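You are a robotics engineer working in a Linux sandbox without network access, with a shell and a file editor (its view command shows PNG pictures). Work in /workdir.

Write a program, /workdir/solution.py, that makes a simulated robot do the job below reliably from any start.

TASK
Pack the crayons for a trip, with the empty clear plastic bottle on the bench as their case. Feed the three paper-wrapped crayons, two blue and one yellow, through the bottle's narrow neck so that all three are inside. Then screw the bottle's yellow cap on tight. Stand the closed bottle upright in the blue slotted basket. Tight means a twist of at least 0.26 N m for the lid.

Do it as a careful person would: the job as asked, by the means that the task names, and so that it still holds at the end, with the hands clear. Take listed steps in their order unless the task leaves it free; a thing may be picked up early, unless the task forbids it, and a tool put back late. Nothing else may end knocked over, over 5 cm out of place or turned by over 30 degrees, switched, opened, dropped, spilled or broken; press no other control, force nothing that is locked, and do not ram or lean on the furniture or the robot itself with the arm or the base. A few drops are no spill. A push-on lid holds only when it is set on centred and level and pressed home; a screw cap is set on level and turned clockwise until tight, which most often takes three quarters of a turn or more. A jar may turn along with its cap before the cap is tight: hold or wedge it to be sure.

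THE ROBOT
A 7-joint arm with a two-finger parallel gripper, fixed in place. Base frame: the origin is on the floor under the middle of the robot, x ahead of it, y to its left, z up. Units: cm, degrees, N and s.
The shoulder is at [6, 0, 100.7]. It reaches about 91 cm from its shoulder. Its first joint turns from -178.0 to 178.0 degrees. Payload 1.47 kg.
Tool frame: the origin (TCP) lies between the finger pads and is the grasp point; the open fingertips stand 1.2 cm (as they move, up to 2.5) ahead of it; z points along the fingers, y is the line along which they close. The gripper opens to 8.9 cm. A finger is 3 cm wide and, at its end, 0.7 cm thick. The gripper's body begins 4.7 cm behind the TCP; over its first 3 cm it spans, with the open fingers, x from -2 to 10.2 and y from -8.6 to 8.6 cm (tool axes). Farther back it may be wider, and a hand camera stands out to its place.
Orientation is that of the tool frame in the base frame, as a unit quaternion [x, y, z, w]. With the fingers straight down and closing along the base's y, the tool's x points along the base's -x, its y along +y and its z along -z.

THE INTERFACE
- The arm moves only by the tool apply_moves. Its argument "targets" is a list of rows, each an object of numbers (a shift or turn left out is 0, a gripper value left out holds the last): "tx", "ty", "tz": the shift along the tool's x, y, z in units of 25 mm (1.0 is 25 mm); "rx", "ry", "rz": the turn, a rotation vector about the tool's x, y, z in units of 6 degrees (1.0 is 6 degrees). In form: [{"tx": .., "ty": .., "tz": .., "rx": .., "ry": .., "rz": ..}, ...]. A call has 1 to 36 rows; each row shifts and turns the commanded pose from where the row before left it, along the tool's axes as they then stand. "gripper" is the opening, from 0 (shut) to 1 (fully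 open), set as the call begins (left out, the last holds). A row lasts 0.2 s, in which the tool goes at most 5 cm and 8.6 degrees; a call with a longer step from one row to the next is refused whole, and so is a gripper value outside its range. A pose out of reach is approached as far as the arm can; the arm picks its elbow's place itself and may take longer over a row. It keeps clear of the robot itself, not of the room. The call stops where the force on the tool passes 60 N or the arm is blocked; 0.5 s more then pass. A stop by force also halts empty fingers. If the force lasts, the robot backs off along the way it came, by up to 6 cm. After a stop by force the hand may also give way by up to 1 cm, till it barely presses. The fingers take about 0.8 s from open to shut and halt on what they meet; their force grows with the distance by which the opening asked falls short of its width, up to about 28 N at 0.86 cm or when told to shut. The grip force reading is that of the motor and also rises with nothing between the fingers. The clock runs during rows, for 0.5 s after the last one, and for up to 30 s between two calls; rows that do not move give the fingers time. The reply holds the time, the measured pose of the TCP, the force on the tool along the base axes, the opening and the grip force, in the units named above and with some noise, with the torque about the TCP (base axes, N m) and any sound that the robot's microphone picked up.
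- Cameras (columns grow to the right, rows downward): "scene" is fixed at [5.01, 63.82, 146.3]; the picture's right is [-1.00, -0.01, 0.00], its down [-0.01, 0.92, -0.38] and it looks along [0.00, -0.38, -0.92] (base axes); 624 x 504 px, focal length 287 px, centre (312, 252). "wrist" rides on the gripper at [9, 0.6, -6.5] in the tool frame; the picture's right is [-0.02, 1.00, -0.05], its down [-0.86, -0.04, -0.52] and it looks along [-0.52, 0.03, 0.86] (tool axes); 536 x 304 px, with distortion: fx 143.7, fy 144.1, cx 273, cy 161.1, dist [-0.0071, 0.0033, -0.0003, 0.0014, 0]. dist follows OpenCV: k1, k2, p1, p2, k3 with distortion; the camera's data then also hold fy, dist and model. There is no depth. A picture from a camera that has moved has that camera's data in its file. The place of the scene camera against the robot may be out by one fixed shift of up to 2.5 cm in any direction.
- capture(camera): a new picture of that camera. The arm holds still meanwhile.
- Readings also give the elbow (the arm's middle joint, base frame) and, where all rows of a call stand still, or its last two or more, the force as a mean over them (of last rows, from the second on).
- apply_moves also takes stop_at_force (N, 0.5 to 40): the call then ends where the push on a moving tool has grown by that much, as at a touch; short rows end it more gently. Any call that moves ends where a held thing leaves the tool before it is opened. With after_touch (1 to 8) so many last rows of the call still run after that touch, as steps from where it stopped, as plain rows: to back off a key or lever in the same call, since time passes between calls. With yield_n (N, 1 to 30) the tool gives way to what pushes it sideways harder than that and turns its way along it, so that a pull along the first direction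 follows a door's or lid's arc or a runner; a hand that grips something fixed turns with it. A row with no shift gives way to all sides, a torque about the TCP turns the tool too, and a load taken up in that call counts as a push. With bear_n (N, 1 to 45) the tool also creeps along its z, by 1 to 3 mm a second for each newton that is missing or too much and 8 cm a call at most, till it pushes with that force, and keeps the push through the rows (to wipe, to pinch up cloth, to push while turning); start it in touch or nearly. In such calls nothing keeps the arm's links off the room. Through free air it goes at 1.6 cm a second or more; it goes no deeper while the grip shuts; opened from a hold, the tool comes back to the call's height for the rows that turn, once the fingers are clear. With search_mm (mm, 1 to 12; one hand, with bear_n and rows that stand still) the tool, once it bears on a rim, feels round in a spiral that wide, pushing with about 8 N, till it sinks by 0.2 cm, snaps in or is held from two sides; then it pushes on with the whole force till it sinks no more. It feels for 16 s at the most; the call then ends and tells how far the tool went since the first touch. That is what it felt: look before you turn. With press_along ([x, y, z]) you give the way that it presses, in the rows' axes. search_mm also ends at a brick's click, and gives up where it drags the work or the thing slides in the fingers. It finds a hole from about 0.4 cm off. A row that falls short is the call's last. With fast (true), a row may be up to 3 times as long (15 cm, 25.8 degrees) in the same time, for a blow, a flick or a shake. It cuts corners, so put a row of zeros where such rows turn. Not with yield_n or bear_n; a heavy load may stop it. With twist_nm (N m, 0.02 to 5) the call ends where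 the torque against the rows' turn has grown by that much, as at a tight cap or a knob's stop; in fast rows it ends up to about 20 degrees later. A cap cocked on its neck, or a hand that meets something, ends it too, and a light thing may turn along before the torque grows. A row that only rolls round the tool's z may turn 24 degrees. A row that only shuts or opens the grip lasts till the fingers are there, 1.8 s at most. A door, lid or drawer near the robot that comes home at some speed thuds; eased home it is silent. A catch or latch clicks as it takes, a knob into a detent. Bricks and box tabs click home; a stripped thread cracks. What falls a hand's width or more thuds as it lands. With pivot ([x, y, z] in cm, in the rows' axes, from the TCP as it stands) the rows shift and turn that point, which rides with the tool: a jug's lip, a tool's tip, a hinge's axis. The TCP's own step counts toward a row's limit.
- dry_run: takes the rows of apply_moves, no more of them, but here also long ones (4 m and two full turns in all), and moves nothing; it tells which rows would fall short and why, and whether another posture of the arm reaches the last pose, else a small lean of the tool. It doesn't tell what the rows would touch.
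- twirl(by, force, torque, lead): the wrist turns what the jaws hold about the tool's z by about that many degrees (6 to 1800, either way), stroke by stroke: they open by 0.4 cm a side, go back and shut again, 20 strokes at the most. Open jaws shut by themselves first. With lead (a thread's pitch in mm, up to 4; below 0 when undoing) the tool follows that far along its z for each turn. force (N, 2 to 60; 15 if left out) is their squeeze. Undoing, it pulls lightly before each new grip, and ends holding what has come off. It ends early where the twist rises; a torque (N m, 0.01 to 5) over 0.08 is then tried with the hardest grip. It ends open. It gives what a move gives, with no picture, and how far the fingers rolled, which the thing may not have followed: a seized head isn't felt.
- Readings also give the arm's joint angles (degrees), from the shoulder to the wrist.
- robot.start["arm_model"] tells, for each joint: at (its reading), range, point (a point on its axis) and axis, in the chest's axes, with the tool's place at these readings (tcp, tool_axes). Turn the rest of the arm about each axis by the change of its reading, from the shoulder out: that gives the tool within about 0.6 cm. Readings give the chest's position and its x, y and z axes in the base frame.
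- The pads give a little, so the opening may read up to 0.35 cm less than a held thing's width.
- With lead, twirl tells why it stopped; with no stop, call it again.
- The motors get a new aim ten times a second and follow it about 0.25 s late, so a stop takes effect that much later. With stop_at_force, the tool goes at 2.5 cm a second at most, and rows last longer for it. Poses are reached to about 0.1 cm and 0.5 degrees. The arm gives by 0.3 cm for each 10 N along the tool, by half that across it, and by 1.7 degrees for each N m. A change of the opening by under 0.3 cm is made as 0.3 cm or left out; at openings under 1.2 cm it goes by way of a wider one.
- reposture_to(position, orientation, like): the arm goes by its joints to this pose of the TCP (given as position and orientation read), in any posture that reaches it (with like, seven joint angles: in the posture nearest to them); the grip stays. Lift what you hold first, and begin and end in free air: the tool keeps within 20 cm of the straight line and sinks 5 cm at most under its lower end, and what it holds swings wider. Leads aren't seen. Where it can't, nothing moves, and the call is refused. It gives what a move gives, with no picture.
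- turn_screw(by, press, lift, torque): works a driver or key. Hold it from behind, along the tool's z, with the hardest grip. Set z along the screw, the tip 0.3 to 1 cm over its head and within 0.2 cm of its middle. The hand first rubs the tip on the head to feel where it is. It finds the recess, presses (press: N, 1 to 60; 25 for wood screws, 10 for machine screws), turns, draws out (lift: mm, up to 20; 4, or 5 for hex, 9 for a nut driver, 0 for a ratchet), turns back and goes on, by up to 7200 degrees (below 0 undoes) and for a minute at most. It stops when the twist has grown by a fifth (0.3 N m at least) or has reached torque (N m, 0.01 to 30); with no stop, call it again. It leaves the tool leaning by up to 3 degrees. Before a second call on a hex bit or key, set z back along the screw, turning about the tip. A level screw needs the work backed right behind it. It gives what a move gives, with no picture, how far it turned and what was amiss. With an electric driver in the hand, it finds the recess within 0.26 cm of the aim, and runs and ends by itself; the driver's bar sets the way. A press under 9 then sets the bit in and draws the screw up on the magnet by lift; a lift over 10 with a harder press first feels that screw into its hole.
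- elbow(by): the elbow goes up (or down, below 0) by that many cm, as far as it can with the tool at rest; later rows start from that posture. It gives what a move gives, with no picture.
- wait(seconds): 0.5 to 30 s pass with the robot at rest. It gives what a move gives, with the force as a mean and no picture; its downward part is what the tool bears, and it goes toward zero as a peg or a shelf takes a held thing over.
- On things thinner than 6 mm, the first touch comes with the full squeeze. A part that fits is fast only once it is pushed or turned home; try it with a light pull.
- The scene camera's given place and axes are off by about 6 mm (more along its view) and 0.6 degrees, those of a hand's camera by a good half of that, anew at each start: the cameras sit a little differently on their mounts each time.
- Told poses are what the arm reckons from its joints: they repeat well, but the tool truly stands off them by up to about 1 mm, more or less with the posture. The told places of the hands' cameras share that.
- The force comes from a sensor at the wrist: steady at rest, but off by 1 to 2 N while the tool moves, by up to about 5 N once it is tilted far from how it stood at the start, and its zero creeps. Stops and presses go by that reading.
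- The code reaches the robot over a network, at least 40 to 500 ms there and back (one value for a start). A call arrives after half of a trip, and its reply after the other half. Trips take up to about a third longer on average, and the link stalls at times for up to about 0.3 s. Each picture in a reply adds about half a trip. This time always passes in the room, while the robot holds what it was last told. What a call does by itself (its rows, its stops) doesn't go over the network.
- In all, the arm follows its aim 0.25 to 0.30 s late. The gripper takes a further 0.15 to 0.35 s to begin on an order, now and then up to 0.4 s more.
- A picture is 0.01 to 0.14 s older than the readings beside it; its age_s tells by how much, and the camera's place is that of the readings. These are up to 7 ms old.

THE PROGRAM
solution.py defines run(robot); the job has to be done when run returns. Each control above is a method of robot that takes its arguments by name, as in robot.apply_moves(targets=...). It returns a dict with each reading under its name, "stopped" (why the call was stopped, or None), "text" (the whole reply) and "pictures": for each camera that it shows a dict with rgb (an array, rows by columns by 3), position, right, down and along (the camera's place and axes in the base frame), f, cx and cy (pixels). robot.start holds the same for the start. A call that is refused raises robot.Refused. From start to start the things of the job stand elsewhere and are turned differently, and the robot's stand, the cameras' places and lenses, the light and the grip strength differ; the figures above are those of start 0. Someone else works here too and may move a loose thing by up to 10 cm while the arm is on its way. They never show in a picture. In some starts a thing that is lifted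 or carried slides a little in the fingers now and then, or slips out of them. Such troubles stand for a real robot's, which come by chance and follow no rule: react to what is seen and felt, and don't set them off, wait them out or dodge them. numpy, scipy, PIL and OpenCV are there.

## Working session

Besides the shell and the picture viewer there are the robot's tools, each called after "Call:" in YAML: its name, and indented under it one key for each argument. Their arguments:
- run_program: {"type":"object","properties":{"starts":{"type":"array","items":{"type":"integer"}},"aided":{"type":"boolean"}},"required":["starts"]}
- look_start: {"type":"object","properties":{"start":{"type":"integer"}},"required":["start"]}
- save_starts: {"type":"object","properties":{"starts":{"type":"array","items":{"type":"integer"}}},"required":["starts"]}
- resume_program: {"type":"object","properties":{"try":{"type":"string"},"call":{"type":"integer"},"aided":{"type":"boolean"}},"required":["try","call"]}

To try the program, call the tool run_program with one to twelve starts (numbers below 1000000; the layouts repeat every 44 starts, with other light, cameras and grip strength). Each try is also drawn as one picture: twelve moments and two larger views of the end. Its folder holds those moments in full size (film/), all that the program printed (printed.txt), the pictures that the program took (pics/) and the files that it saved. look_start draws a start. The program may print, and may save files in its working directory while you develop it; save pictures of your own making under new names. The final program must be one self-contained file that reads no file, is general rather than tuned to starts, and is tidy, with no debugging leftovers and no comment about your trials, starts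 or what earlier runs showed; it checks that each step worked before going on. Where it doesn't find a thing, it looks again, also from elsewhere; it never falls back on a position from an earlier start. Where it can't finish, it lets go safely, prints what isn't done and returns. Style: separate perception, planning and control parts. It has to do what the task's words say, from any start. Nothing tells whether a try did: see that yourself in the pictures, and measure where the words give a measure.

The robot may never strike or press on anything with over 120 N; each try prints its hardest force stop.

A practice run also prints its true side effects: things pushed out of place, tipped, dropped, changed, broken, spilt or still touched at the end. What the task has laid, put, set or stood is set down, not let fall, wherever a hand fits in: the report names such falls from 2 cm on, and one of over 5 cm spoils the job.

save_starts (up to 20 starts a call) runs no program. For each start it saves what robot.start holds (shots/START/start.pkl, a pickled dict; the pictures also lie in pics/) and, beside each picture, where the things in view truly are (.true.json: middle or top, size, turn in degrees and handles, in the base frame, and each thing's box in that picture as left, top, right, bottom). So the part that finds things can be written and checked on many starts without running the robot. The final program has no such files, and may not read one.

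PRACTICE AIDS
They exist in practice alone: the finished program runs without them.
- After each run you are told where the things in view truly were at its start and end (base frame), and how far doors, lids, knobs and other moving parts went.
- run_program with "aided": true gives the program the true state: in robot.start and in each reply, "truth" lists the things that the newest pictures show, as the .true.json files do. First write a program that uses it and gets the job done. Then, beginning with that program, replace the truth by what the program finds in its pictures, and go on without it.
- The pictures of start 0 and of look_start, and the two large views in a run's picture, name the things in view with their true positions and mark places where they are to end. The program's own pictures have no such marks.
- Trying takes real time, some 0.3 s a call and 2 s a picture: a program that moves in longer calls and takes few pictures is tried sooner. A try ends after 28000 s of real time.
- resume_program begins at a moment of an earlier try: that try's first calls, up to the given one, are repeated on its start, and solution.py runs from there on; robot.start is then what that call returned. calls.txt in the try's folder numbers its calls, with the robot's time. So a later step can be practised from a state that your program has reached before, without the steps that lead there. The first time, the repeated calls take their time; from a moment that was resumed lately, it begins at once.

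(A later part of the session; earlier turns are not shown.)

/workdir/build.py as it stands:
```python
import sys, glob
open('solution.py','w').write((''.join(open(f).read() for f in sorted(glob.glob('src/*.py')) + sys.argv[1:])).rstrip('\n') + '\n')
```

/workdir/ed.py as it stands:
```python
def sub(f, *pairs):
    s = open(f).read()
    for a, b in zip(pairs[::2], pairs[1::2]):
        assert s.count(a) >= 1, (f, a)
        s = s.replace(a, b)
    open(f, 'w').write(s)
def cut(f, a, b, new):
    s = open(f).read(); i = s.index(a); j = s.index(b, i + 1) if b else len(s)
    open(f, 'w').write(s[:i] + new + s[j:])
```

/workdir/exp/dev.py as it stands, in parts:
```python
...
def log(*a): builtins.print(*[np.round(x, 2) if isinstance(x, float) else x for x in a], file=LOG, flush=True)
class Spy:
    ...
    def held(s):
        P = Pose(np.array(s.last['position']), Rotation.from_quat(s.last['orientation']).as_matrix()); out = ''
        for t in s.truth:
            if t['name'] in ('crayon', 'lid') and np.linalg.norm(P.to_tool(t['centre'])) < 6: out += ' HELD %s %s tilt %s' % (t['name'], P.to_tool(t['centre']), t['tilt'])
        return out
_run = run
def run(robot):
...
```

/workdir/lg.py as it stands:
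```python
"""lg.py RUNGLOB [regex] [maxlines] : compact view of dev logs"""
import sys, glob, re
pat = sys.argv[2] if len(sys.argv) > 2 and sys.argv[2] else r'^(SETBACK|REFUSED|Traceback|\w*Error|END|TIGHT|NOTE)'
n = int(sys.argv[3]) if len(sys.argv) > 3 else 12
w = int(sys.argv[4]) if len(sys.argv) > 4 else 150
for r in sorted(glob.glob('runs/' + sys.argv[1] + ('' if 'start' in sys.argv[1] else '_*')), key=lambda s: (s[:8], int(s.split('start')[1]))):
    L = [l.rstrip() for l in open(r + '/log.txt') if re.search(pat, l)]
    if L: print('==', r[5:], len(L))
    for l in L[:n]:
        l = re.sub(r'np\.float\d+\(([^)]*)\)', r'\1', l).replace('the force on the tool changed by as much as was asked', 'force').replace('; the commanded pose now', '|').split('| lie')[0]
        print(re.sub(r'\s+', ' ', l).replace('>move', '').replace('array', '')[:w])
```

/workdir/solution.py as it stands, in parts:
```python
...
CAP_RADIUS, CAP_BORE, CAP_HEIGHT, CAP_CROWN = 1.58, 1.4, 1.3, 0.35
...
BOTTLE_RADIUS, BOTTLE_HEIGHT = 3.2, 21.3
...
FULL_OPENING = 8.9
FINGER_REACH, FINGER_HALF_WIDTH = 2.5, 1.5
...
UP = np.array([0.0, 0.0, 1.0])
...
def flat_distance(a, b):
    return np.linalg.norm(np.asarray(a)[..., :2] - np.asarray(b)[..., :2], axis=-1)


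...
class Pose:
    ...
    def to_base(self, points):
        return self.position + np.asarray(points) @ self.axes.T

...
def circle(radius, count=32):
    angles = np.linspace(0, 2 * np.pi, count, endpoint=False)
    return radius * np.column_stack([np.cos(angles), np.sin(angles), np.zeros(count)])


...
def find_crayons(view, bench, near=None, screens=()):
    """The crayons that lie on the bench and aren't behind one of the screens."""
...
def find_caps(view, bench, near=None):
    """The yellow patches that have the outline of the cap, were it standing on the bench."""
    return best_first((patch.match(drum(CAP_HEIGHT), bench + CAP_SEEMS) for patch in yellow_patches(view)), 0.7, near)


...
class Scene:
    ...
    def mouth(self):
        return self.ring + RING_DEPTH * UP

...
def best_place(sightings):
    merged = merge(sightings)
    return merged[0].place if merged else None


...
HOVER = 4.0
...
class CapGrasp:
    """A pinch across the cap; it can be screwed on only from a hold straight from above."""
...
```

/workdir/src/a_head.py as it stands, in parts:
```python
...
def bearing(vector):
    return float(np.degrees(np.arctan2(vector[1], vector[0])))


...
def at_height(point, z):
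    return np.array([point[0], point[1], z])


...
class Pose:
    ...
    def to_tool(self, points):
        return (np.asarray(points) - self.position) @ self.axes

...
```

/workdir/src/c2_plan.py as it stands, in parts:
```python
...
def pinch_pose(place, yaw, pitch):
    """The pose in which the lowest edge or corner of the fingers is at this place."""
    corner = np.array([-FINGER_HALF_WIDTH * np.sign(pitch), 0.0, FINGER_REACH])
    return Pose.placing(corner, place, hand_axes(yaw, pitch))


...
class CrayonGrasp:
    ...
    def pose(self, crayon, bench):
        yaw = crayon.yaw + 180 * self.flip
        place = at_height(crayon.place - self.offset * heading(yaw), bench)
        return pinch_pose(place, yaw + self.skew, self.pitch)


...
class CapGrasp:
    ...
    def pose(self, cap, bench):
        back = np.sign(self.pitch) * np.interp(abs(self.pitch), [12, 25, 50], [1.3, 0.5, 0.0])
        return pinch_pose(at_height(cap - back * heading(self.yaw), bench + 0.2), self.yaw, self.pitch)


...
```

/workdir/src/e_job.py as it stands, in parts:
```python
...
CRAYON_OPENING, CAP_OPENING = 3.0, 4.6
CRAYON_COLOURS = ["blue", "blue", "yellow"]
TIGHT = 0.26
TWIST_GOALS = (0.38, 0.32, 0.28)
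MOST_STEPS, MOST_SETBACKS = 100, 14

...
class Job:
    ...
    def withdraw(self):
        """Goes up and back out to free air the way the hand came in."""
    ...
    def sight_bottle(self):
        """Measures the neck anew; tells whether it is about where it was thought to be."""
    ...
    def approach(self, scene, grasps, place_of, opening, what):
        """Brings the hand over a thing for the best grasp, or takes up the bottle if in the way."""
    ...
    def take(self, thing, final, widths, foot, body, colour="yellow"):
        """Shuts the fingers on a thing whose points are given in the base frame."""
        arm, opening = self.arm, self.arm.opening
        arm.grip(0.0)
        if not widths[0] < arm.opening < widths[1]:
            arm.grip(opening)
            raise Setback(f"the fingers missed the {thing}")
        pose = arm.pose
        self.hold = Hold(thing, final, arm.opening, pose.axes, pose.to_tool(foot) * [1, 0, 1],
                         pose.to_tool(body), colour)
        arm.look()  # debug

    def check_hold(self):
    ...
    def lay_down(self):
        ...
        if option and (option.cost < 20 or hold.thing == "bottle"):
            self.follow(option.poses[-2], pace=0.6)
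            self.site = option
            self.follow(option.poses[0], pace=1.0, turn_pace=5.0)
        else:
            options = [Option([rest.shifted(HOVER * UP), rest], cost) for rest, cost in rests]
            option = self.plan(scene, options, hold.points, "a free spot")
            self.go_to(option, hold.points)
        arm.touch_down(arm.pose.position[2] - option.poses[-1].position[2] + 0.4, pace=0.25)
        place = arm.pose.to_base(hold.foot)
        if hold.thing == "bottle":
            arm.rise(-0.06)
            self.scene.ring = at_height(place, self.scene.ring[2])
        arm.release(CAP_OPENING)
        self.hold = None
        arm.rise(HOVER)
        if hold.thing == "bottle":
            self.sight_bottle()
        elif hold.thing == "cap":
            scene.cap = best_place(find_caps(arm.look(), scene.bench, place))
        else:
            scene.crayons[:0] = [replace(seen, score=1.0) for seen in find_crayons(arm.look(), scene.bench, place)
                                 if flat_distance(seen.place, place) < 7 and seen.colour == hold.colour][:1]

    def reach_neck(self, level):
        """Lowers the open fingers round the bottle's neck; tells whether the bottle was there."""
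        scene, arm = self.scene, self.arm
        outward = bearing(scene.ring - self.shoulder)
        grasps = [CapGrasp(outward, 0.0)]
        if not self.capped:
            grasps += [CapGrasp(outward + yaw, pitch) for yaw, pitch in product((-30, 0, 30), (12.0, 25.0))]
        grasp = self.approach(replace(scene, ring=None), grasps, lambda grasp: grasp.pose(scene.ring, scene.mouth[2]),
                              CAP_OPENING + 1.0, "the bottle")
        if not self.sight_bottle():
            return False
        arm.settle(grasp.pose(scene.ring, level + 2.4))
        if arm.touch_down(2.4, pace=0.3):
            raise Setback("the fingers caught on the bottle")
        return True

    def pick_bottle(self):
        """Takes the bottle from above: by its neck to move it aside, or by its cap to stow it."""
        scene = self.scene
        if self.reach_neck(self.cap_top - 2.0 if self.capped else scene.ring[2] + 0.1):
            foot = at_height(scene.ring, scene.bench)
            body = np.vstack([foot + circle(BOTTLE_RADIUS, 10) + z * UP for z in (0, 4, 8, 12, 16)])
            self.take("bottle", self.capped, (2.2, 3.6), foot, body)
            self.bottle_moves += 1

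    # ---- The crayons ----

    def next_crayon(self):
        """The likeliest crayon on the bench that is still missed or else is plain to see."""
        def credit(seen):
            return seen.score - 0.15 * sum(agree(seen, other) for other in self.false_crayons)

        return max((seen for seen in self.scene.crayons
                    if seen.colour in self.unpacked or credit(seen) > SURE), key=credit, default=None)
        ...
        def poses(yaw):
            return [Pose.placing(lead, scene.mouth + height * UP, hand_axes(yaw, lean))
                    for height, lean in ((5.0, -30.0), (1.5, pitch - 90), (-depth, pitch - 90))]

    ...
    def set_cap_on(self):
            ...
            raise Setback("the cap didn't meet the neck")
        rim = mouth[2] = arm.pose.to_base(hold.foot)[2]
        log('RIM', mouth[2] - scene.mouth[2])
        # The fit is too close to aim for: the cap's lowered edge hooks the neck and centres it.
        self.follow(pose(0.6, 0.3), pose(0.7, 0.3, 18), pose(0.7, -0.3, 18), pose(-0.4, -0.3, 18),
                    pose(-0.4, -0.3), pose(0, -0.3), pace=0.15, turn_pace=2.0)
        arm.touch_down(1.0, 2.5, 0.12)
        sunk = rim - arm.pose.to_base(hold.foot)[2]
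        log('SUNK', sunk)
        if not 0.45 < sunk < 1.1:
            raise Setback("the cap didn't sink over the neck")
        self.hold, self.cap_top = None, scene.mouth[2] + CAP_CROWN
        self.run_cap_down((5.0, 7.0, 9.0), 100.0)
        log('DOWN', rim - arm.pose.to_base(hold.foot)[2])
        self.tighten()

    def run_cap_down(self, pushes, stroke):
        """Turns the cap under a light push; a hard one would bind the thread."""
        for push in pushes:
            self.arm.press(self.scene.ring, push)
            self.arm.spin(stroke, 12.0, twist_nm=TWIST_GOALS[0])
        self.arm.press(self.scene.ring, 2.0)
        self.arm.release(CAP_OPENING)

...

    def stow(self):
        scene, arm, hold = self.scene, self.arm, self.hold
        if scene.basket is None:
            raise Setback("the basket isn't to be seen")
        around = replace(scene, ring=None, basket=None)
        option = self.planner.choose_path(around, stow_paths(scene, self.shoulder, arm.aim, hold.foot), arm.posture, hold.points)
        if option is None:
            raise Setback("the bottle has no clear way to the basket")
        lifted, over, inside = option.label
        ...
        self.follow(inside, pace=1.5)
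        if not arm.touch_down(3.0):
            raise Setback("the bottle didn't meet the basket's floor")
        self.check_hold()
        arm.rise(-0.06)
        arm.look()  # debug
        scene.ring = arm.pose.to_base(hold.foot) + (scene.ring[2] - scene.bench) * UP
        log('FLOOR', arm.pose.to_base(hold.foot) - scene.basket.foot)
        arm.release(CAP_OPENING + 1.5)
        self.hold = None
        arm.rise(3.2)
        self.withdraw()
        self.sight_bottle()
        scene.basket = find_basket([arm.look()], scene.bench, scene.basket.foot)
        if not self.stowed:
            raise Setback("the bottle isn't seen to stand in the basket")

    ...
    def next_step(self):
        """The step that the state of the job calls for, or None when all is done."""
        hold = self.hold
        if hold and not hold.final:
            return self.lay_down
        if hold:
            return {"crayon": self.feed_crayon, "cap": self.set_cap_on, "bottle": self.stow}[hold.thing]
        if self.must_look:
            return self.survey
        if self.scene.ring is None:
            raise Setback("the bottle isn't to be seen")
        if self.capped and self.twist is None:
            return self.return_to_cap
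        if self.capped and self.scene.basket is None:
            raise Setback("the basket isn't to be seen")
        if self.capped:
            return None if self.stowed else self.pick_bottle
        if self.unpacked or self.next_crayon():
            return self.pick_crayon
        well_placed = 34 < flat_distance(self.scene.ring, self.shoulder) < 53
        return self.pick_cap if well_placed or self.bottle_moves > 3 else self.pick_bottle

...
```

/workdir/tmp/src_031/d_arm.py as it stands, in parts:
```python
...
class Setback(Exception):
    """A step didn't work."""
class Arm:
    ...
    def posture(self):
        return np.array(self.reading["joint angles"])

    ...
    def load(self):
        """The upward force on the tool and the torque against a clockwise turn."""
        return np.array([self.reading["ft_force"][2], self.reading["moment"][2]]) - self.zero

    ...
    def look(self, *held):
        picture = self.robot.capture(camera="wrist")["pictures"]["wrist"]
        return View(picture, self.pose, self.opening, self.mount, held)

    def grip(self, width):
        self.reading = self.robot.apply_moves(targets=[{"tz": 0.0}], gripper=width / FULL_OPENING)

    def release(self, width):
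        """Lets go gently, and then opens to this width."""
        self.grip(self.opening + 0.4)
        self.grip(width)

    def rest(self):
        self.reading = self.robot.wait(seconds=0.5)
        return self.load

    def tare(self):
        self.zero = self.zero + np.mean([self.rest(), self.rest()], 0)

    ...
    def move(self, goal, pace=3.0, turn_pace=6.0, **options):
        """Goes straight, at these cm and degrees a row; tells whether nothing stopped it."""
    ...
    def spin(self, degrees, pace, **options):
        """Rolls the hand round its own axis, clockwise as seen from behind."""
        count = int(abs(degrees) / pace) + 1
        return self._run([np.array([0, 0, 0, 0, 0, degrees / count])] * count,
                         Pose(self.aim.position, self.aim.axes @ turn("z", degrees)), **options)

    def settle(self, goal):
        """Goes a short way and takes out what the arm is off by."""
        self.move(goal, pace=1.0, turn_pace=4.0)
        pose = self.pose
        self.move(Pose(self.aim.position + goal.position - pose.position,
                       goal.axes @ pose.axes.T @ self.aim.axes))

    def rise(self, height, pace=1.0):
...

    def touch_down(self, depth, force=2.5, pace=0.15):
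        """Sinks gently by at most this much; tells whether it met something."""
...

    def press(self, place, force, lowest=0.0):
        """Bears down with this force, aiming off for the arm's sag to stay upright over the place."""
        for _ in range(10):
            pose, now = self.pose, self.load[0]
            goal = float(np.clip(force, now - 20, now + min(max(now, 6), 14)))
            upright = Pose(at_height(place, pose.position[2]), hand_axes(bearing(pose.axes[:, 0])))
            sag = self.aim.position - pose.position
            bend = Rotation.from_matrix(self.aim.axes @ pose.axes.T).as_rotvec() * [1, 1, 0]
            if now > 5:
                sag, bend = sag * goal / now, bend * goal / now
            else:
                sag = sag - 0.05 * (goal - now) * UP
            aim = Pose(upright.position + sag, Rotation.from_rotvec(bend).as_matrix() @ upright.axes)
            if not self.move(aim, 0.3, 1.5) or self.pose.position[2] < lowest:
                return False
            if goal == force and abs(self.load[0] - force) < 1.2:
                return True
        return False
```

```bash
cd /workdir && python3 lg.py 054 "^ ( [1-9]|1[0-6]) " 40 130;  python3 lg.py 053 "^ ( [1-9]|1[0-2]) " 40 130; python3 lg.py 053 "HELD" 40 130 | tail -4;  python3 lg.py 035_start4 "^2(4[0-9]|5[0-9]) " 40 130
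```

```text
== 054_start4 16
 1 shot 0 see>look HELD lid [-0.04 0.06 1.59] tilt 1
 2 311.9 press [20.82 44.34 99.18] F [-0.7 -1.2 4.8] Mz -0.01 op 3.12
 3 312.7 press [20.78 44.35 99.17] F [-0.6 -1.6 8. ] Mz -0.01 op 3.12
 4 316.8 spin [20.83 44.34 98.97] F [ 0.4 -0.3 4.5] Mz 0.0 op 3.12
 5 shot 1 see>look HELD lid [-0.13 -0.01 1.57] tilt 1
 6 317.8 press [20.76 44.39 99. ] F [ 0.4 -0.7 7.4] Mz 0.0 op 3.12
 7 318.6 press [20.8 44.38 98.99] F [ 0.1 -0.8 9.2] Mz 0.01 op 3.12
 8 shot 2 see>look HELD lid [-0.18 -0.09 1.59] tilt 1
 9 320.6 spin [20.8 44.39 98.92] F [-0.3 -0.5 9.6] Mz 0.01 op 3.12
 10 shot 3 see>look HELD lid [-0.22 0.05 1.62] tilt 1
 11 321.8 press [20.77 44.4 98.94] F [-0.3 0.3 4.3] Mz -0.01 op 3.12
 12 323.5 release>grip [20.75 44.42 98.96] F [-0.2 0.2 -0.3] Mz -0.01 op 3.52
 13 324.7 release>grip [20.75 44.42 98.95] F [-0.4 0.2 -0.8] Mz -0.01 op 4.44
 14 325.9 rise [ 20.72 44.21 101.72] F [-0.4 0.2 -0.6] Mz -0.01 op 4.44
 15 shot 4 see>look HELD lid [ 0.06 -2.46 4.32] tilt 2
 16 327.7 grip [ 20.76 44.26 101.7 ] F [-0.4 0.1 -0.6] Mz -0.01 op 0.0
== 053_start4 12
 1 shot 0 see>look HELD lid [-0.04 0.06 1.59] tilt 1
 2 311.9 press [20.82 44.34 99.18] F [-0.7 -1.1 4.8] Mz -0.02 op 3.12
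 3 312.7 press [20.77 44.33 99.17] F [-0.7 -1.2 6.6] Mz -0.02 op 3.12
 4 315.2 spin [20.78 44.39 99.12] F [0.7 0.1 3.6] Mz 0.01 op 3.12
 5 shot 1 see>look HELD lid [-0.09 -0.05 1.62] tilt 1
 6 316.2 press [20.78 44.37 99.11] F [0.4 0.8 3.4] Mz 0.01 op 3.12
 7 317.8 release>grip [20.76 44.37 99.12] F [-0.5 0. -0.1] Mz -0.01 op 3.52
 8 319.1 release>grip [20.76 44.36 99.11] F [-0.3 0. -0.4] Mz -0.01 op 4.44
 9 320.3 rise [ 20.78 44.22 101.82] F [-0.2 -0.1 -0.7] Mz -0.02 op 4.44
 10 shot 2 see>look HELD lid [ 0.41 -1.45 4.33] tilt 1
 11 321.9 grip [ 20.78 44.23 101.8 ] F [-0.2 -0.1 -0.6] Mz -0.02 op 0.0
 12 323.6 spin [ 20.83 44.27 101.75] F [-0.2 0.3 -0.6] Mz -0.01 op 0.0
 88 shot 14 see>look HELD lid [-0.04 -0.7 3.04] tilt 1
 95 shot 15 see>look HELD lid [ 0.04 -0.73 3.05] tilt 1
100 shot 16 see>look HELD lid [ 0.04 -0.75 3.04] tilt 1
108 shot 17 see>look HELD lid [ 0.02 -0.73 3.81] tilt 0
== 035_start4 20
240 310.9 set_cap_on>touch_down [20.79 44.33 99.21] F [-0.4 -0.2 0. ] Mz -0.01 op 3.12 stopped in row 6: force
241 311.7 run_cap_down>press [20.81 44.31 99.2 ] F [-0.5 -1.1 3.6] Mz -0.01 op 3.12
242 314.1 set_cap_on>run_cap_down>spin [20.78 44.38 99.19] F [0.5 0.3 3.1] Mz 0.01 op 3.12
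243 315.0 run_cap_down>press [20.84 44.37 99.18] F [0.1 0.3 5.9] Mz 0.0 op 3.12
244 317.4 set_cap_on>run_cap_down>spin [20.82 44.31 99.09] F [ 0. -0.5 4.6] Mz 0.01 op 3.12
245 318.2 run_cap_down>press [20.78 44.33 99.08] F [ 0.3 -0.9 8. ] Mz 0.0 op 3.12
246 320.7 set_cap_on>run_cap_down>spin [20.76 44.37 98.98] F [-0.3 0.1 6.2] Mz 0.0 op 3.12
247 321.5 run_cap_down>press [20.79 44.33 98.99] F [-0.4 0.9 2.2] Mz -0.02 op 3.12
248 322.7 set_cap_on>run_cap_down>release>grip [20.78 44.33 98.85] F [-0.3 0.1 -0.5] Mz -0.01 op 3.52
249 324.0 set_cap_on>run_cap_down>release>grip [20.79 44.34 98.86] F [-0.3 0.1 -0.6] Mz -0.01 op 4.63
250 327.4 regrip_cap>wind_back>spin [20.76 44.31 98.85] F [-0.5 0.1 -0.5] Mz -0.01 op 4.63
251 328.2 wind_back>settle [20.77 44.3 99.79] F [-0.4 -0.1 -0.6] Mz -0.01 op 4.63
252 329.1 wind_back>settle [20.77 44.3 99.8 ] F [-0.4 0. -0.6] Mz -0.01 op 4.63
253 330.2 regrip_cap>wind_back>tare>rest [20.77 44.3 99.79] F [-0.4 0.1 -0.6] Mz -0.02 op 4.63
254 331.3 regrip_cap>wind_back>tare>rest [20.77 44.3 99.79] F [-0.5 0. -0.4] Mz -0.01 op 4.63
255 332.7 set_cap_on>tighten>regrip_cap>grip [20.77 44.3 99.8 ] F [-0.5 -0.1 -0.3] Mz -0.01 op 3.17
256 333.6 run_cap_down>press [20.79 44.35 99.79] F [-0.7 -0.9 3.8] Mz -0.01 op 3.17
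257 334.4 run_cap_down>press [20.79 44.46 99.8 ] F [-1.1 -0.6 5.6] Mz -0.02 op 3.17
258 336.6 tighten>run_cap_down>spin [20.86 44.47 99.76] F [-0.4 0.3 4.6] Mz 0.02 op 3.17
259 337.7 run_cap_down>press [20.81 44.39 99.76] F [0.4 1.4 6.2] Mz 0.0 op 3.17
```

```bash
cd /workdir && cat > exp/cure.py <<'E'

def _run(robot):
    job = Job(robot); arm = job.arm; c = arm.pose.position
    def see():
        arm.look(); L = [t for t in SPY.truth if t['name'] == 'lid'][0]; B = [t for t in SPY.truth if t['name'] == 'water bottle'][0]
        t, b = np.array(L['centre']), np.array(B['centre']); return t, 2 * b - t, (L['tilt'], B['tilt'], B['yaw'])
    def S():
        t0, f, y = see(); t, f = arm.pose.to_tool(t0), arm.pose.to_tool(f); return 'top %s foot %s z%.1f t%d%d %d' % (t, f[:2], t0[2] - 97.3, *y)
    log('NOTE', S())
    arm.grip(3.52); log('NOTE 3.5', S()); arm.rest(); log('NOTE rest', S())
    arm.grip(4.4); log('NOTE 4.4', S())
    for k in range(3): arm.rest(); log('NOTE rest', S())
    for k in range(8): arm.rise(0.3, 0.1); log('NOTE rise', S())
E
python3 build.py exp/dev.py exp/cure.py
```

```text
(no output)
```

Call:
resume_program:
  try: "054_start4"
  call: 251
  aided: true

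```text
start 4: the program ran to its end; ended at 342 s after 29 calls; force stops 0; side effects: the hand isn't clear of bottle/cap; picture: runs/055_start4/film.png
truly, at the start (base frame, cm): crayon middle [19.4, 36.9, 76.7], turned 147.0 degrees; bottle top [29.5, 52.4, 76.7], turned 93.0 degrees; crayon middle [17.0, 52.8, 76.7], turned 41.0 degrees; crayon middle [6.9, 66.6, 76.7], turned 31.0 degrees; water bottle middle [29.5, 52.4, 86.9], turned 93.0 degrees; blue waste basket top [54.7, 41.0, 76.7], turned 52.0 degrees
truly, at the end (base frame, cm): crayon middle [22.8, 46.7, 81.1], turned 17.0 degrees; bottle top [21.8, 45.9, 76.7], turned 59.0 degrees; crayon middle [22.8, 45.2, 81.0], turned 95.0 degrees; crayon middle [21.6, 45.9, 80.5], turned -126.0 degrees; water bottle middle [21.8, 45.9, 86.9], turned 59.0 degrees; blue waste basket top [54.7, 41.0, 76.7], turned 52.0 degrees; lid middle [21.8, 45.9, 97.3], turned -160.0 degrees; paper ball middle [44.5, 58.1, 78.4], turned 7.0 degrees; waste basket middle [54.7, 41.0, 86.8], turned 52.0 degrees; outer folded bag strip middle [37.1, 69.3, 77.5], its own corners [[25.6, 65.2, 76.3], [34.8, 57.4, 76.3], [41.7, 65.5, 76.3], [32.6, 73.3, 76.3]], 37% lying open; bin bag roll middle [38.4, 70.8, 78.2], turned -41.0 degrees; inner folded bag strip middle [38.4, 70.8, 77.9], its own corners [[32.7, 73.4, 76.3], [41.8, 65.6, 76.3], [43.2, 67.2, 76.4], [34.1, 75.0, 76.4]], 15% lying open; green basket's bag middle [20.2, 83.6, 90.1]; green basket's bag drawstring middle [20.3, 84.5, 90.4]; waste basket middle [20.3, 83.6, 86.8], turned 49.0 degrees; orange peel middle [20.3, 83.5, 84.3], turned 120.0 degrees
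```

```bash
cd /workdir && python3 lg.py 055 "^NOTE|Error" 40 400
```

```text
== 055_start4 15
NOTE top [-0.16 0.04 1.61] foot [0.05 0.08] z0.0 t11 59
NOTE 3.5 top [-0.18 -0.17 1.53] foot [ 0.19 -0.26] z0.1 t11 59
NOTE rest top [-0.12 -0.1 1.53] foot [ 0.13 -0.34] z0.1 t11 59
NOTE 4.4 top [-0.13 -0.6 1.52] foot [ 0.03 -1.28] z0.1 t33 59
NOTE rest top [-0.13 -0.6 1.52] foot [ 0.03 -1.28] z0.1 t33 59
NOTE rest top [-0.13 -0.6 1.52] foot [ 0.03 -1.28] z0.1 t33 59
NOTE rest top [-0.13 -0.6 1.52] foot [ 0.03 -1.28] z0.1 t33 59
NOTE rise top [-0.12 -0.56 1.57] foot [-0.06 -1.66] z0.1 t33 59
NOTE rise top [-0.14 -0.6 1.88] foot [-0.09 -1.7 ] z0.1 t33 59
NOTE rise top [-0.14 -0.58 2.21] foot [-0.08 -1.68] z0.1 t33 59
NOTE rise top [-0.15 -0.56 2.51] foot [-0.09 -1.66] z0.1 t33 59
NOTE rise top [-0.14 -0.58 2.78] foot [-0.21 -1.83] z0.1 t44 59
NOTE rise top [-0.29 -1.09 3.09] foot [-0.42 -1.78] z0.1 t22 59
NOTE rise top [-0.26 -1.9 3.53] foot [-0.34 -1.87] z0.0 t00 59
NOTE rise top [-0.24 -1.92 3.83] foot [-0.32 -1.89] z0.0 t00 59
```

```bash
cd /workdir && cat > exp/cure.py <<'E'

def _run(robot):
    job = Job(robot); arm = job.arm
    def see():
        arm.look(); L = [t for t in SPY.truth if t['name'] == 'lid'][0]; B = [t for t in SPY.truth if t['name'] == 'water bottle'][0]
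        t, b = np.array(L['centre']), np.array(B['centre']); return t, 2 * b - t, (L['tilt'], B['tilt'])
    def S():
        t0, f, y = see(); t, f = arm.pose.to_tool(t0), arm.pose.to_tool(f)
        return '-' if abs(t[1]) < 0.3 else '(%.1f|%.1f%s)' % (t[1], f[1], ' z%.1f' % (t0[2] - 97.3) if t0[2] > 97.35 else '')
    yaw = bearing(arm.pose.axes[:, 0]); t = see()[0]
    for depth in (2.3, 2.0, 1.8, 1.3, 1.1, 0.9, 0.6, 1.6):
      for push in (0, 4):
        out = []
        for k in range(6):
            if t[2] < 95: return
            arm.settle(pinch_pose(at_height(t, 97.95 + 0.5), yaw - 7 * k, 0)); arm.settle(pinch_pose(at_height(t, 97.95 - depth), yaw - 7 * k, 0))
            arm.grip(0)
            if push: arm.press(t, 8); arm.spin(40, 12); arm.press(t, push)
            arm.grip(3.5); arm.grip(4.3); out += [S()]
            arm.rise(depth + 0.5, 0.2); t = see()[0]
            if t[2] > 97.5: out += ['LIFTED']; arm.touch_down(4); t = see()[0]
        log('NOTE', depth, push, *out)
E
python3 build.py exp/dev.py exp/cure.py
```

```text
(no output)
```

Call:
resume_program:
  try: "049_start4"
  call: 353
  aided: true

```text
start 4: the program crashed; ended at 1864 s after 1281 calls; force stops 0; side effects: bottle tipped; picture: runs/056_start4/film.png
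truly, at the start (base frame, cm): crayon middle [19.4, 36.9, 76.7], turned 147.0 degrees; bottle top [29.5, 52.4, 76.7], turned 93.0 degrees; crayon middle [17.0, 52.8, 76.7], turned 41.0 degrees; crayon middle [6.9, 66.6, 76.7], turned 31.0 degrees; water bottle middle [29.5, 52.4, 86.9], turned 93.0 degrees; blue waste basket top [54.7, 41.0, 76.7], turned 52.0 degrees
truly, at the end (base frame, cm): bottle top [-13.3, 32.9, 3.4], turned 113.0 degrees; water bottle middle [-4.0, 37.2, 3.4], turned 113.0 degrees; blue waste basket top [54.7, 41.0, 76.7], turned 52.0 degrees; paper ball middle [44.5, 58.1, 78.4], turned 7.0 degrees; outer folded bag strip middle [37.1, 69.3, 77.5], its own corners [[25.6, 65.2, 76.3], [34.8, 57.4, 76.3], [41.7, 65.5, 76.3], [32.6, 73.3, 76.3]], 37% lying open; waste basket middle [54.7, 41.0, 86.8], turned 52.0 degrees; bin bag roll middle [38.4, 70.8, 78.2], turned -41.0 degrees; inner folded bag strip middle [38.4, 70.8, 77.9], its own corners [[32.7, 73.4, 76.3], [41.8, 65.6, 76.3], [43.2, 67.2, 76.4], [34.1, 75.0, 76.4]], 15% lying open; green basket's bag middle [20.2, 83.6, 90.1]; waste basket middle [20.3, 83.6, 86.8], turned 49.0 degrees; green basket's bag drawstring middle [20.3, 84.5, 90.4]; orange peel middle [20.3, 83.5, 84.3], turned 120.0 degrees; wad of stained kitchen paper middle [20.4, 83.7, 80.2], turned 135.0 degrees; orange peel middle [53.1, 69.3, 76.9], turned 59.0 degrees
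Traceback (most recent call last):
  File "solution.py", line 1667, in run
    try: _run(SPY)
         ~~~~^^^^^
  File "solution.py", line 1690, in _run
    arm.grip(3.5); arm.grip(4.3); out += [S()]
                                          ~^^
  File "solution.py", line 1679, in S
    t0, f, y = see(); t, f = arm.pose.to_tool(t0), arm.pose.to_tool(f)
               ~~~^^
  File "solution.py", line 1676, in see
    arm.look(); L = [t for t in SPY.truth if t['name'] == 'lid'][0]; B = [t for t in SPY.truth if t['name'] == 'water bottle'][0]
                    ~~~~~~~~~~~~~~~~~~~~~~~~~~~~~~~~~~~~~~~~~~~~^^^
IndexError: list index out of range
```

```bash
cd /workdir && python3 lg.py 056 "^NOTE|Error" 40 400
```

```text
== 056_start4 14
NOTE 2.3 0 - - - - - -
NOTE 2.3 4 - - - - - -
NOTE 2.0 0 - - - - - -
NOTE 2.0 4 - - - - - -
NOTE 1.8 0 - - - - - -
NOTE 1.8 4 - - - - - -
NOTE 1.3 0 - - - - - -
NOTE 1.3 4 - - - - - -
NOTE 1.1 0 - - - - - -
NOTE 1.1 4 - - - - - -
NOTE 0.9 0 - - - - - -
NOTE 0.9 4 - - - - - -
NOTE 0.6 0 (0.7|1.2) (-0.4|-0.4) - (0.6|0.8) (-0.4|-0.5) (-0.6|-1.0)
IndexError: list index out of range
```

```bash
cd /workdir && python3 lg.py 056 "^12(5[5-9]|[6-8][0-9]) " 40 130; cat > exp/cure.py <<'E'

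def _run(robot):
    job = Job(robot); arm = job.arm
    def see():
        arm.look(); L = [t for t in SPY.truth if t['name'] == 'lid'][0]; B = [t for t in SPY.truth if t['name'] == 'water bottle'][0]
        t, b = np.array(L['centre']), np.array(B['centre']); return t, 2 * b - t, (L['tilt'], B['tilt'])
    def S():
        t0, f, y = see(); t, f = arm.pose.to_tool(t0), arm.pose.to_tool(f)
        return '-' if abs(t[1]) < 0.3 else '(%.1f|%.1f%s)' % (t[1], f[1], ' z%.1f' % (t0[2] - 97.3) if t0[2] > 97.35 else '')
    yaw = bearing(arm.pose.axes[:, 0]); t = see()[0]
    for depth in (3.2, 3.0, 2.8, 2.6, 2.5, 2.4, 2.2, 2.1, 1.9, 1.2, 1.0, 1.7, 1.4, 0.8, 1.5, 0.7, 0.5, 0.4, 0.3):
        out = []
        for k in range(4):
            if t[2] < 95: return
            arm.move(pinch_pose(at_height(t, 97.95 + 0.5), yaw - 7 * k, 0)); arm.settle(pinch_pose(at_height(t, 97.95 - depth), yaw - 7 * k, 0))
            arm.grip(0); F = arm.load[0]; o = arm.opening
            arm.grip(3.5); arm.grip(4.3); out += [S()]
            arm.rise(depth + 0.5, 0.2); t = see()[0]
            if t[2] > 97.5: out += ['LIFTED']; arm.touch_down(4); t = see()[0]
        log('NOTE', depth, F, o, *out)
E
python3 build.py exp/dev.py exp/cure.py
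```

```text
== 056_start4 27
1255 1839.2 settle [20.87 44.33 99.62] F [-0.4 -0.8 -0.4] Mz 0.0 op 4.32
1256 1840.0 settle [20.88 44.29 99.87] F [-0.4 -1.1 -0.7] Mz -0.01 op 4.32
1257 1841.4 grip [20.89 44.27 99.86] F [-0.5 -1.2 -0.4] Mz -0.01 op 0.0
1258 1842.5 press [20.88 44.28 99.54] F [-0.2 -0.9 -0.2] Mz -0.01 op 0.0
1259 1843.5 press [20.94 44.26 99.29] F [-0.4 -0.5 -0.4] Mz -0.01 op 0.0
1260 1844.5 press [20.86 44.31 98.96] F [-0.2 -1. -0.3] Mz -0.01 op 0.0
1261 1845.6 press [20.95 44.34 98.66] F [-0.3 -1.1 -0.2] Mz 0.0 op 0.0
1262 1846.6 press [20.89 44.31 98.42] F [-0.3 -1.2 -0.4] Mz -0.01 op 0.0
1263 1847.7 press [20.9 44.3 98.07] F [-0.3 -1. -0.2] Mz 0.0 op 0.0
1264 1848.5 press [20.87 44.34 97.82] F [-0.4 -0.8 0. ] Mz 0.0 op 0.0
1265 1849.5 press [20.91 44.25 97.5 ] F [-0.5 -0.9 0. ] Mz -0.01 op 0.0
1266 1850.6 press [20.92 44.26 97.16] F [-0.3 -0.9 -0.1] Mz -0.01 op 0.0
1267 1851.6 press [20.95 44.33 96.85] F [-0.5 -0.9 -0.5] Mz -0.01 op 0.0
1268 1853.0 spin [20.93 44.32 96.88] F [-0.2 -1. -0.1] Mz -0.01 op 0.0
1269 1853.9 press [20.9 44.3 96.65] F [-0.6 -1. -0.3] Mz -0.01 op 0.0
1270 1854.7 press [20.9 44.29 96.44] F [-0.5 -0.9 -0.3] Mz -0.01 op 0.0
1271 1855.5 press [20.9 44.33 96.27] F [-0.3 -1. -0.3] Mz -0.01 op 0.0
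1272 1856.4 press [20.85 44.31 96.01] F [-0.5 -1.3 -0.4] Mz -0.01 op 0.0
1273 1857.2 press [20.94 44.31 95.82] F [-0.5 -0.8 -0.1] Mz -0.01 op 0.0
1274 1858.1 press [20.83 44.29 95.63] F [-0.4 -0.9 -0.1] Mz 0.0 op 0.0
1275 1858.9 press [20.96 44.22 95.41] F [-0.4 -0.9 -0.4] Mz -0.01 op 0.0
1276 1859.7 press [20.9 44.4 95.2] F [-0.1 -0.7 -0.2] Mz -0.01 op 0.0
1277 1860.6 press [20.92 44.26 94.94] F [-0.6 -0.8 -0.4] Mz -0.01 op 0.0
1278 1861.4 press [20.85 44.27 94.73] F [-0.5 -0.6 -0.2] Mz -0.01 op 0.0
1279 1863.0 grip [20.86 44.27 94.74] F [-0.4 -0.6 -0.1] Mz -0.01 op 3.48
1280 1864.3 grip [20.86 44.27 94.74] F [-0.3 -0.6 -0.2] Mz 0.0 op 4.28
1281 shot 161 S>see>look
```

Call:
resume_program:
  try: "049_start4"
  call: 353
  aided: true

```text
start 4: the program ran to its end; ended at 1174 s after 613 calls; force stops 0; side effects: bottle tipped; picture: runs/057_start4/film.png
truly, at the start (base frame, cm): crayon middle [19.4, 36.9, 76.7], turned 147.0 degrees; bottle top [29.5, 52.4, 76.7], turned 93.0 degrees; crayon middle [17.0, 52.8, 76.7], turned 41.0 degrees; crayon middle [6.9, 66.6, 76.7], turned 31.0 degrees; water bottle middle [29.5, 52.4, 86.9], turned 93.0 degrees; blue waste basket top [54.7, 41.0, 76.7], turned 52.0 degrees
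truly, at the end (base frame, cm): crayon middle [30.5, 24.6, 77.1], turned -66.0 degrees; bottle top [25.3, 38.2, 83.3], turned -164.0 degrees; crayon middle [30.1, 23.7, 77.3], turned 115.0 degrees; crayon middle [31.0, 25.3, 77.7], turned 103.0 degrees; water bottle middle [28.7, 29.1, 80.0], turned -164.0 degrees; blue waste basket top [54.7, 41.0, 76.7], turned 52.0 degrees; lid middle [32.2, 19.9, 76.7], turned 60.0 degrees; waste basket middle [54.7, 41.0, 86.8], turned 52.0 degrees; paper ball middle [44.5, 58.1, 78.4], turned 7.0 degrees; outer folded bag strip middle [37.1, 69.3, 77.5], its own corners [[25.6, 65.2, 76.3], [34.8, 57.4, 76.3], [41.7, 65.5, 76.3], [32.6, 73.3, 76.3]], 37% lying open; bin bag roll middle [38.4, 70.8, 78.2], turned -41.0 degrees; inner folded bag strip middle [38.4, 70.8, 77.9], its own corners [[32.7, 73.4, 76.3], [41.8, 65.6, 76.3], [43.2, 67.2, 76.4], [34.1, 75.0, 76.4]], 15% lying open
```

```bash
cd /workdir && python3 lg.py 057 "^NOTE|Error" 40 400
```

```text
== 057_start4 17
NOTE 3.2 -0.1 3.12 - - - -
NOTE 3.0 0.0 3.12 - - - -
NOTE 2.8 -0.4 3.12 - - - -
NOTE 2.6 -0.2 3.12 - - - -
NOTE 2.5 -0.1 3.12 - - - -
NOTE 2.4 -0.3 3.12 - - - -
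NOTE 2.2 0.2 3.12 - - - -
NOTE 2.1 0.2 3.12 - - - -
NOTE 1.9 0.1 3.17 - - - -
NOTE 1.2 0.0 3.17 - - - -
NOTE 1.0 0.1 3.17 - - - -
NOTE 1.7 0.2 3.17 (0.6|0.7) - (-0.4|-0.4) (0.5|0.9)
NOTE 1.4 0.4 3.17 - - - -
NOTE 0.8 0.5 3.17 - - - -
NOTE 1.5 0.1 3.17 - - - -
NOTE 0.7 -0.2 3.17 - - (-0.5|-0.4) -
NOTE 0.5 -0.5 0.0 (0.7|0.9) (-0.3|-0.2) (-0.6|-1.1) (-18.8|0.5)
```

```bash
cd /workdir
cat ed.py; python3 - <<'E'
from ed import *
f='src/e_job.py'
cut(f, '        arm.touch_down(arm.pose.position[2] - option.poses[-1].position[2] + 0.4, pace=0.25)', '    # ---- The crayons ----', '''        arm.touch_down(arm.pose.position[2] - option.poses[-1].position[2] + 0.4, pace=0.25)
        place = arm.pose.to_base(hold.foot)
        if hold.thing == "bottle":
            self.scene.ring = at_height(place, self.scene.ring[2])
            return self.leave_bottle()
        arm.release(CAP_OPENING)
        self.hold = None
        arm.rise(HOVER)
        if hold.thing == "cap":
            scene.cap = best_place(find_caps(arm.look(), scene.bench, place))
        else:
            scene.crayons[:0] = [replace(seen, score=1.0) for seen in find_crayons(arm.look(), scene.bench, place)
                                 if flat_distance(seen.place, place) < 7 and seen.colour == hold.colour][:1]

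    def go_over_bottle(self):
        """Brings the open hand over the bottle; gives the grasp, or None if the bottle has moved."""
        scene = self.scene
        outward = bearing(scene.ring - self.shoulder)
        grasps = [CapGrasp(outward, 0.0)]
        if not self.capped:
            grasps += [CapGrasp(outward + yaw, pitch) for yaw, pitch in product((-30, 0, 30), (12.0, 25.0))]
        grasp = self.approach(replace(scene, ring=None), grasps, lambda grasp: grasp.pose(scene.ring, scene.mouth[2]),
                              CAP_OPENING + 1.0, "the bottle")
        return grasp if self.sight_bottle() else None

    def pick_bottle(self):
        """Takes the bottle from above: by its neck to move it aside, or by its cap to stow it."""
        scene, arm, grasp = self.scene, self.arm, self.go_over_bottle()
        if grasp is None:
            return
        arm.settle(grasp.pose(scene.ring, self.cap_top + 0.3 if self.capped else scene.ring[2] + 3.1))
        if arm.touch_down(3.0, pace=0.3):
            raise Setback("the fingers caught on the bottle")
        foot = at_height(scene.ring, scene.bench)
        body = np.vstack([foot + circle(BOTTLE_RADIUS, 10) + z * UP for z in (0, 4, 8, 12, 16)])
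        self.take("bottle", self.capped, (2.2, 3.6), foot, body)
        self.bottle_moves += 1

    def leave_bottle(self):
        """Holds the light bottle down while letting go, and makes sure that it stays behind."""
        arm = self.arm
        for _ in range(3):
            arm.rise(-0.15)
            arm.release(CAP_OPENING - 0.3)
            arm.rise(3.4, 0.2)
            arm.grip(0.0)
            if arm.opening < 1.0:
                self.hold = None
                return
            log('NOTE lifted')
            arm.touch_down(4.0)
        raise Setback("the bottle clings to the fingers")

''')
cut(f, '        self.run_cap_down((5.0, 7.0, 9.0), 100.0)', '    def stow(self):', '''        for push in (7.0, 8.0, 9.0):
            arm.press(scene.ring, push)
            arm.spin(100.0, 12.0, twist_nm=TIGHT)
        arm.press(scene.ring, 2.0)
        log('DOWN', rim - arm.pose.to_base(hold.foot)[2])
        self.leave_bottle()

    def wind_back(self, height):
        """Readies the wrist for a long turn, with the fingertips this far above the cap's top."""
        arm, top = self.arm, at_height(self.scene.ring, self.cap_top)
        arm.spin(-(arm.posture[6] + 150), 22.0)
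        arm.settle(pinch_pose(top + height * UP, bearing(top - self.shoulder) + 150, 0.0))
        arm.tare()

    def tighten(self):
        """Turns the cap while bearing down on it, so that the bench holds the bottle back."""
        arm = self.arm
        if self.go_over_bottle() is None:
            return
        arm.grip(0.0)
        self.wind_back(1.0)
        if not arm.touch_down(1.6):
            raise Setback("the fingers didn't meet the cap")
        log('TOP', arm.pose.position[2] - FINGER_REACH - self.cap_top)
        self.cap_top = arm.pose.position[2] - FINGER_REACH
        twist = self.bear_and_turn(FINGERTIP_STAGES)
        arm.rise(1.0, 0.3)
        if twist < AMPLE_TWIST:
            # Fingertips that slip on the cap's top may do better round its side.
            arm.grip(CAP_OPENING + 1.0)
            arm.rise(HOVER - 1.0)
            self.sight_bottle()
            self.wind_back(0.5)
            caught = arm.touch_down(1.55, pace=0.3)
            arm.grip(0.0)
            if caught or abs(arm.opening - 2 * CAP_RADIUS) > 0.4:
                arm.grip(CAP_OPENING)
                raise Setback("the fingers missed the cap on the bottle")
            twist = max(twist, self.bear_and_turn(GRIPPED_STAGES))
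            self.leave_bottle()
        self.twist = twist
        log('TIGHT', self.twist)

    def bear_and_turn(self, stages):
        """Tries pushes and twists in turn until a twist is met twice; tells the most it felt."""
        arm, ring, twist = self.arm, self.scene.ring, 0.0
        lowest, opening = arm.pose.position[2] - 0.45, arm.opening
        for push, goal, stroke in stages:
            met = 0
            for _ in range(2):
                holds = arm.press(ring, push, lowest) and abs(arm.opening - opening) < 0.3
                if holds:
                    arm.spin(stroke, 3.5, twist_nm=goal - np.clip(arm.rest()[1], -0.05, 0.05))
                    twist = max(twist, goal if arm.twisted else arm.load[1])
                    met += arm.twisted
                log('TWIST', push, goal, holds, arm.twisted, arm.load, arm.pose.position[2] - lowest - 0.45, arm.opening)
            if met == 2 or arm.pose.position[2] < lowest or abs(arm.opening - opening) > 0.3:
                break
        arm.press(ring, 2.0)
        return twist

''')
sub(f, 'TWIST_GOALS = (0.38, 0.32, 0.28)\n', '''# Stages of tightening: the push, the twist that is sought, and the stroke in degrees.
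FINGERTIP_STAGES = [(57.0, 0.46, 70.0), (57.0, 0.38, 25.0), (57.0, 0.32, 20.0), (57.0, 0.28, 20.0)]
GRIPPED_STAGES = [(push, 0.38, 25.0) for push in (24.0, 32.0, 40.0, 48.0, 56.0)]
''', 'TIGHT = 0.26\n', 'TIGHT, AMPLE_TWIST = 0.26, 0.38\n',
'''        arm.rise(-0.06)
        arm.look()  # debug
''', '''        arm.look()  # debug
''', '''        arm.release(CAP_OPENING + 1.5)
        self.hold = None
        arm.rise(3.2)
        self.withdraw()
''', '''        self.leave_bottle()
        self.withdraw()
        arm.grip(FULL_OPENING)
''', 'self.return_to_cap', 'self.tighten')
f='src/d_arm.py'
sub(f, '''            if now > 5:
                sag, bend = sag * goal / now, bend * goal / now
            else:
                sag = sag - 0.05 * (goal - now) * UP
''', '''            growth = goal / now if now > 5 else 1.0
            depth = sag[2] * growth if now > 12 else sag[2] - 0.05 * (goal - now)
            sag, bend = at_height(sag * growth, depth), bend * growth
''', 'for _ in range(10):', 'for _ in range(16):')
sub('exp/dev.py', "        return out\n", """        L, B = [[t for t in s.truth if t['name'] == n] for n in ('lid', 'water bottle')]
        if L and B and abs(L[0]['centre'][2] - B[0]['centre'][2] - 10.7) < 1 and flat_distance(L[0]['centre'], B[0]['centre']) < 1: out += ' REL %d' % ((L[0]['yaw'] - B[0]['yaw']) % 360)
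        return out
""")
sub('src/e_job.py', "        log('SUNK', sunk)\n", "        log('SUNK', sunk)\n        arm.look()  # debug\n")
E
python3 build.py exp/dev.py && python3 -c "import solution" ; rm -f log.txt; grep -n "TWIST_GOALS\|reach_neck\|run_cap_down" solution.py
```

```text
def sub(f, *pairs):
    s = open(f).read()
    for a, b in zip(pairs[::2], pairs[1::2]):
        assert s.count(a) >= 1, (f, a)
        s = s.replace(a, b)
    open(f, 'w').write(s)
def cut(f, a, b, new):
    s = open(f).read(); i = s.index(a); j = s.index(b, i + 1) if b else len(s)
    open(f, 'w').write(s[:i] + new + s[j:])
```

```bash
cd /workdir && python3 - <<'E'
from ed import *
sub('src/e_job.py', '''            return self.leave_bottle()
''', '''            self.leave_bottle()
            arm.grip(CAP_OPENING + 1.0)
            self.sight_bottle()
            return
''')
E
python3 build.py exp/dev.py
```

```text
(no output)
```

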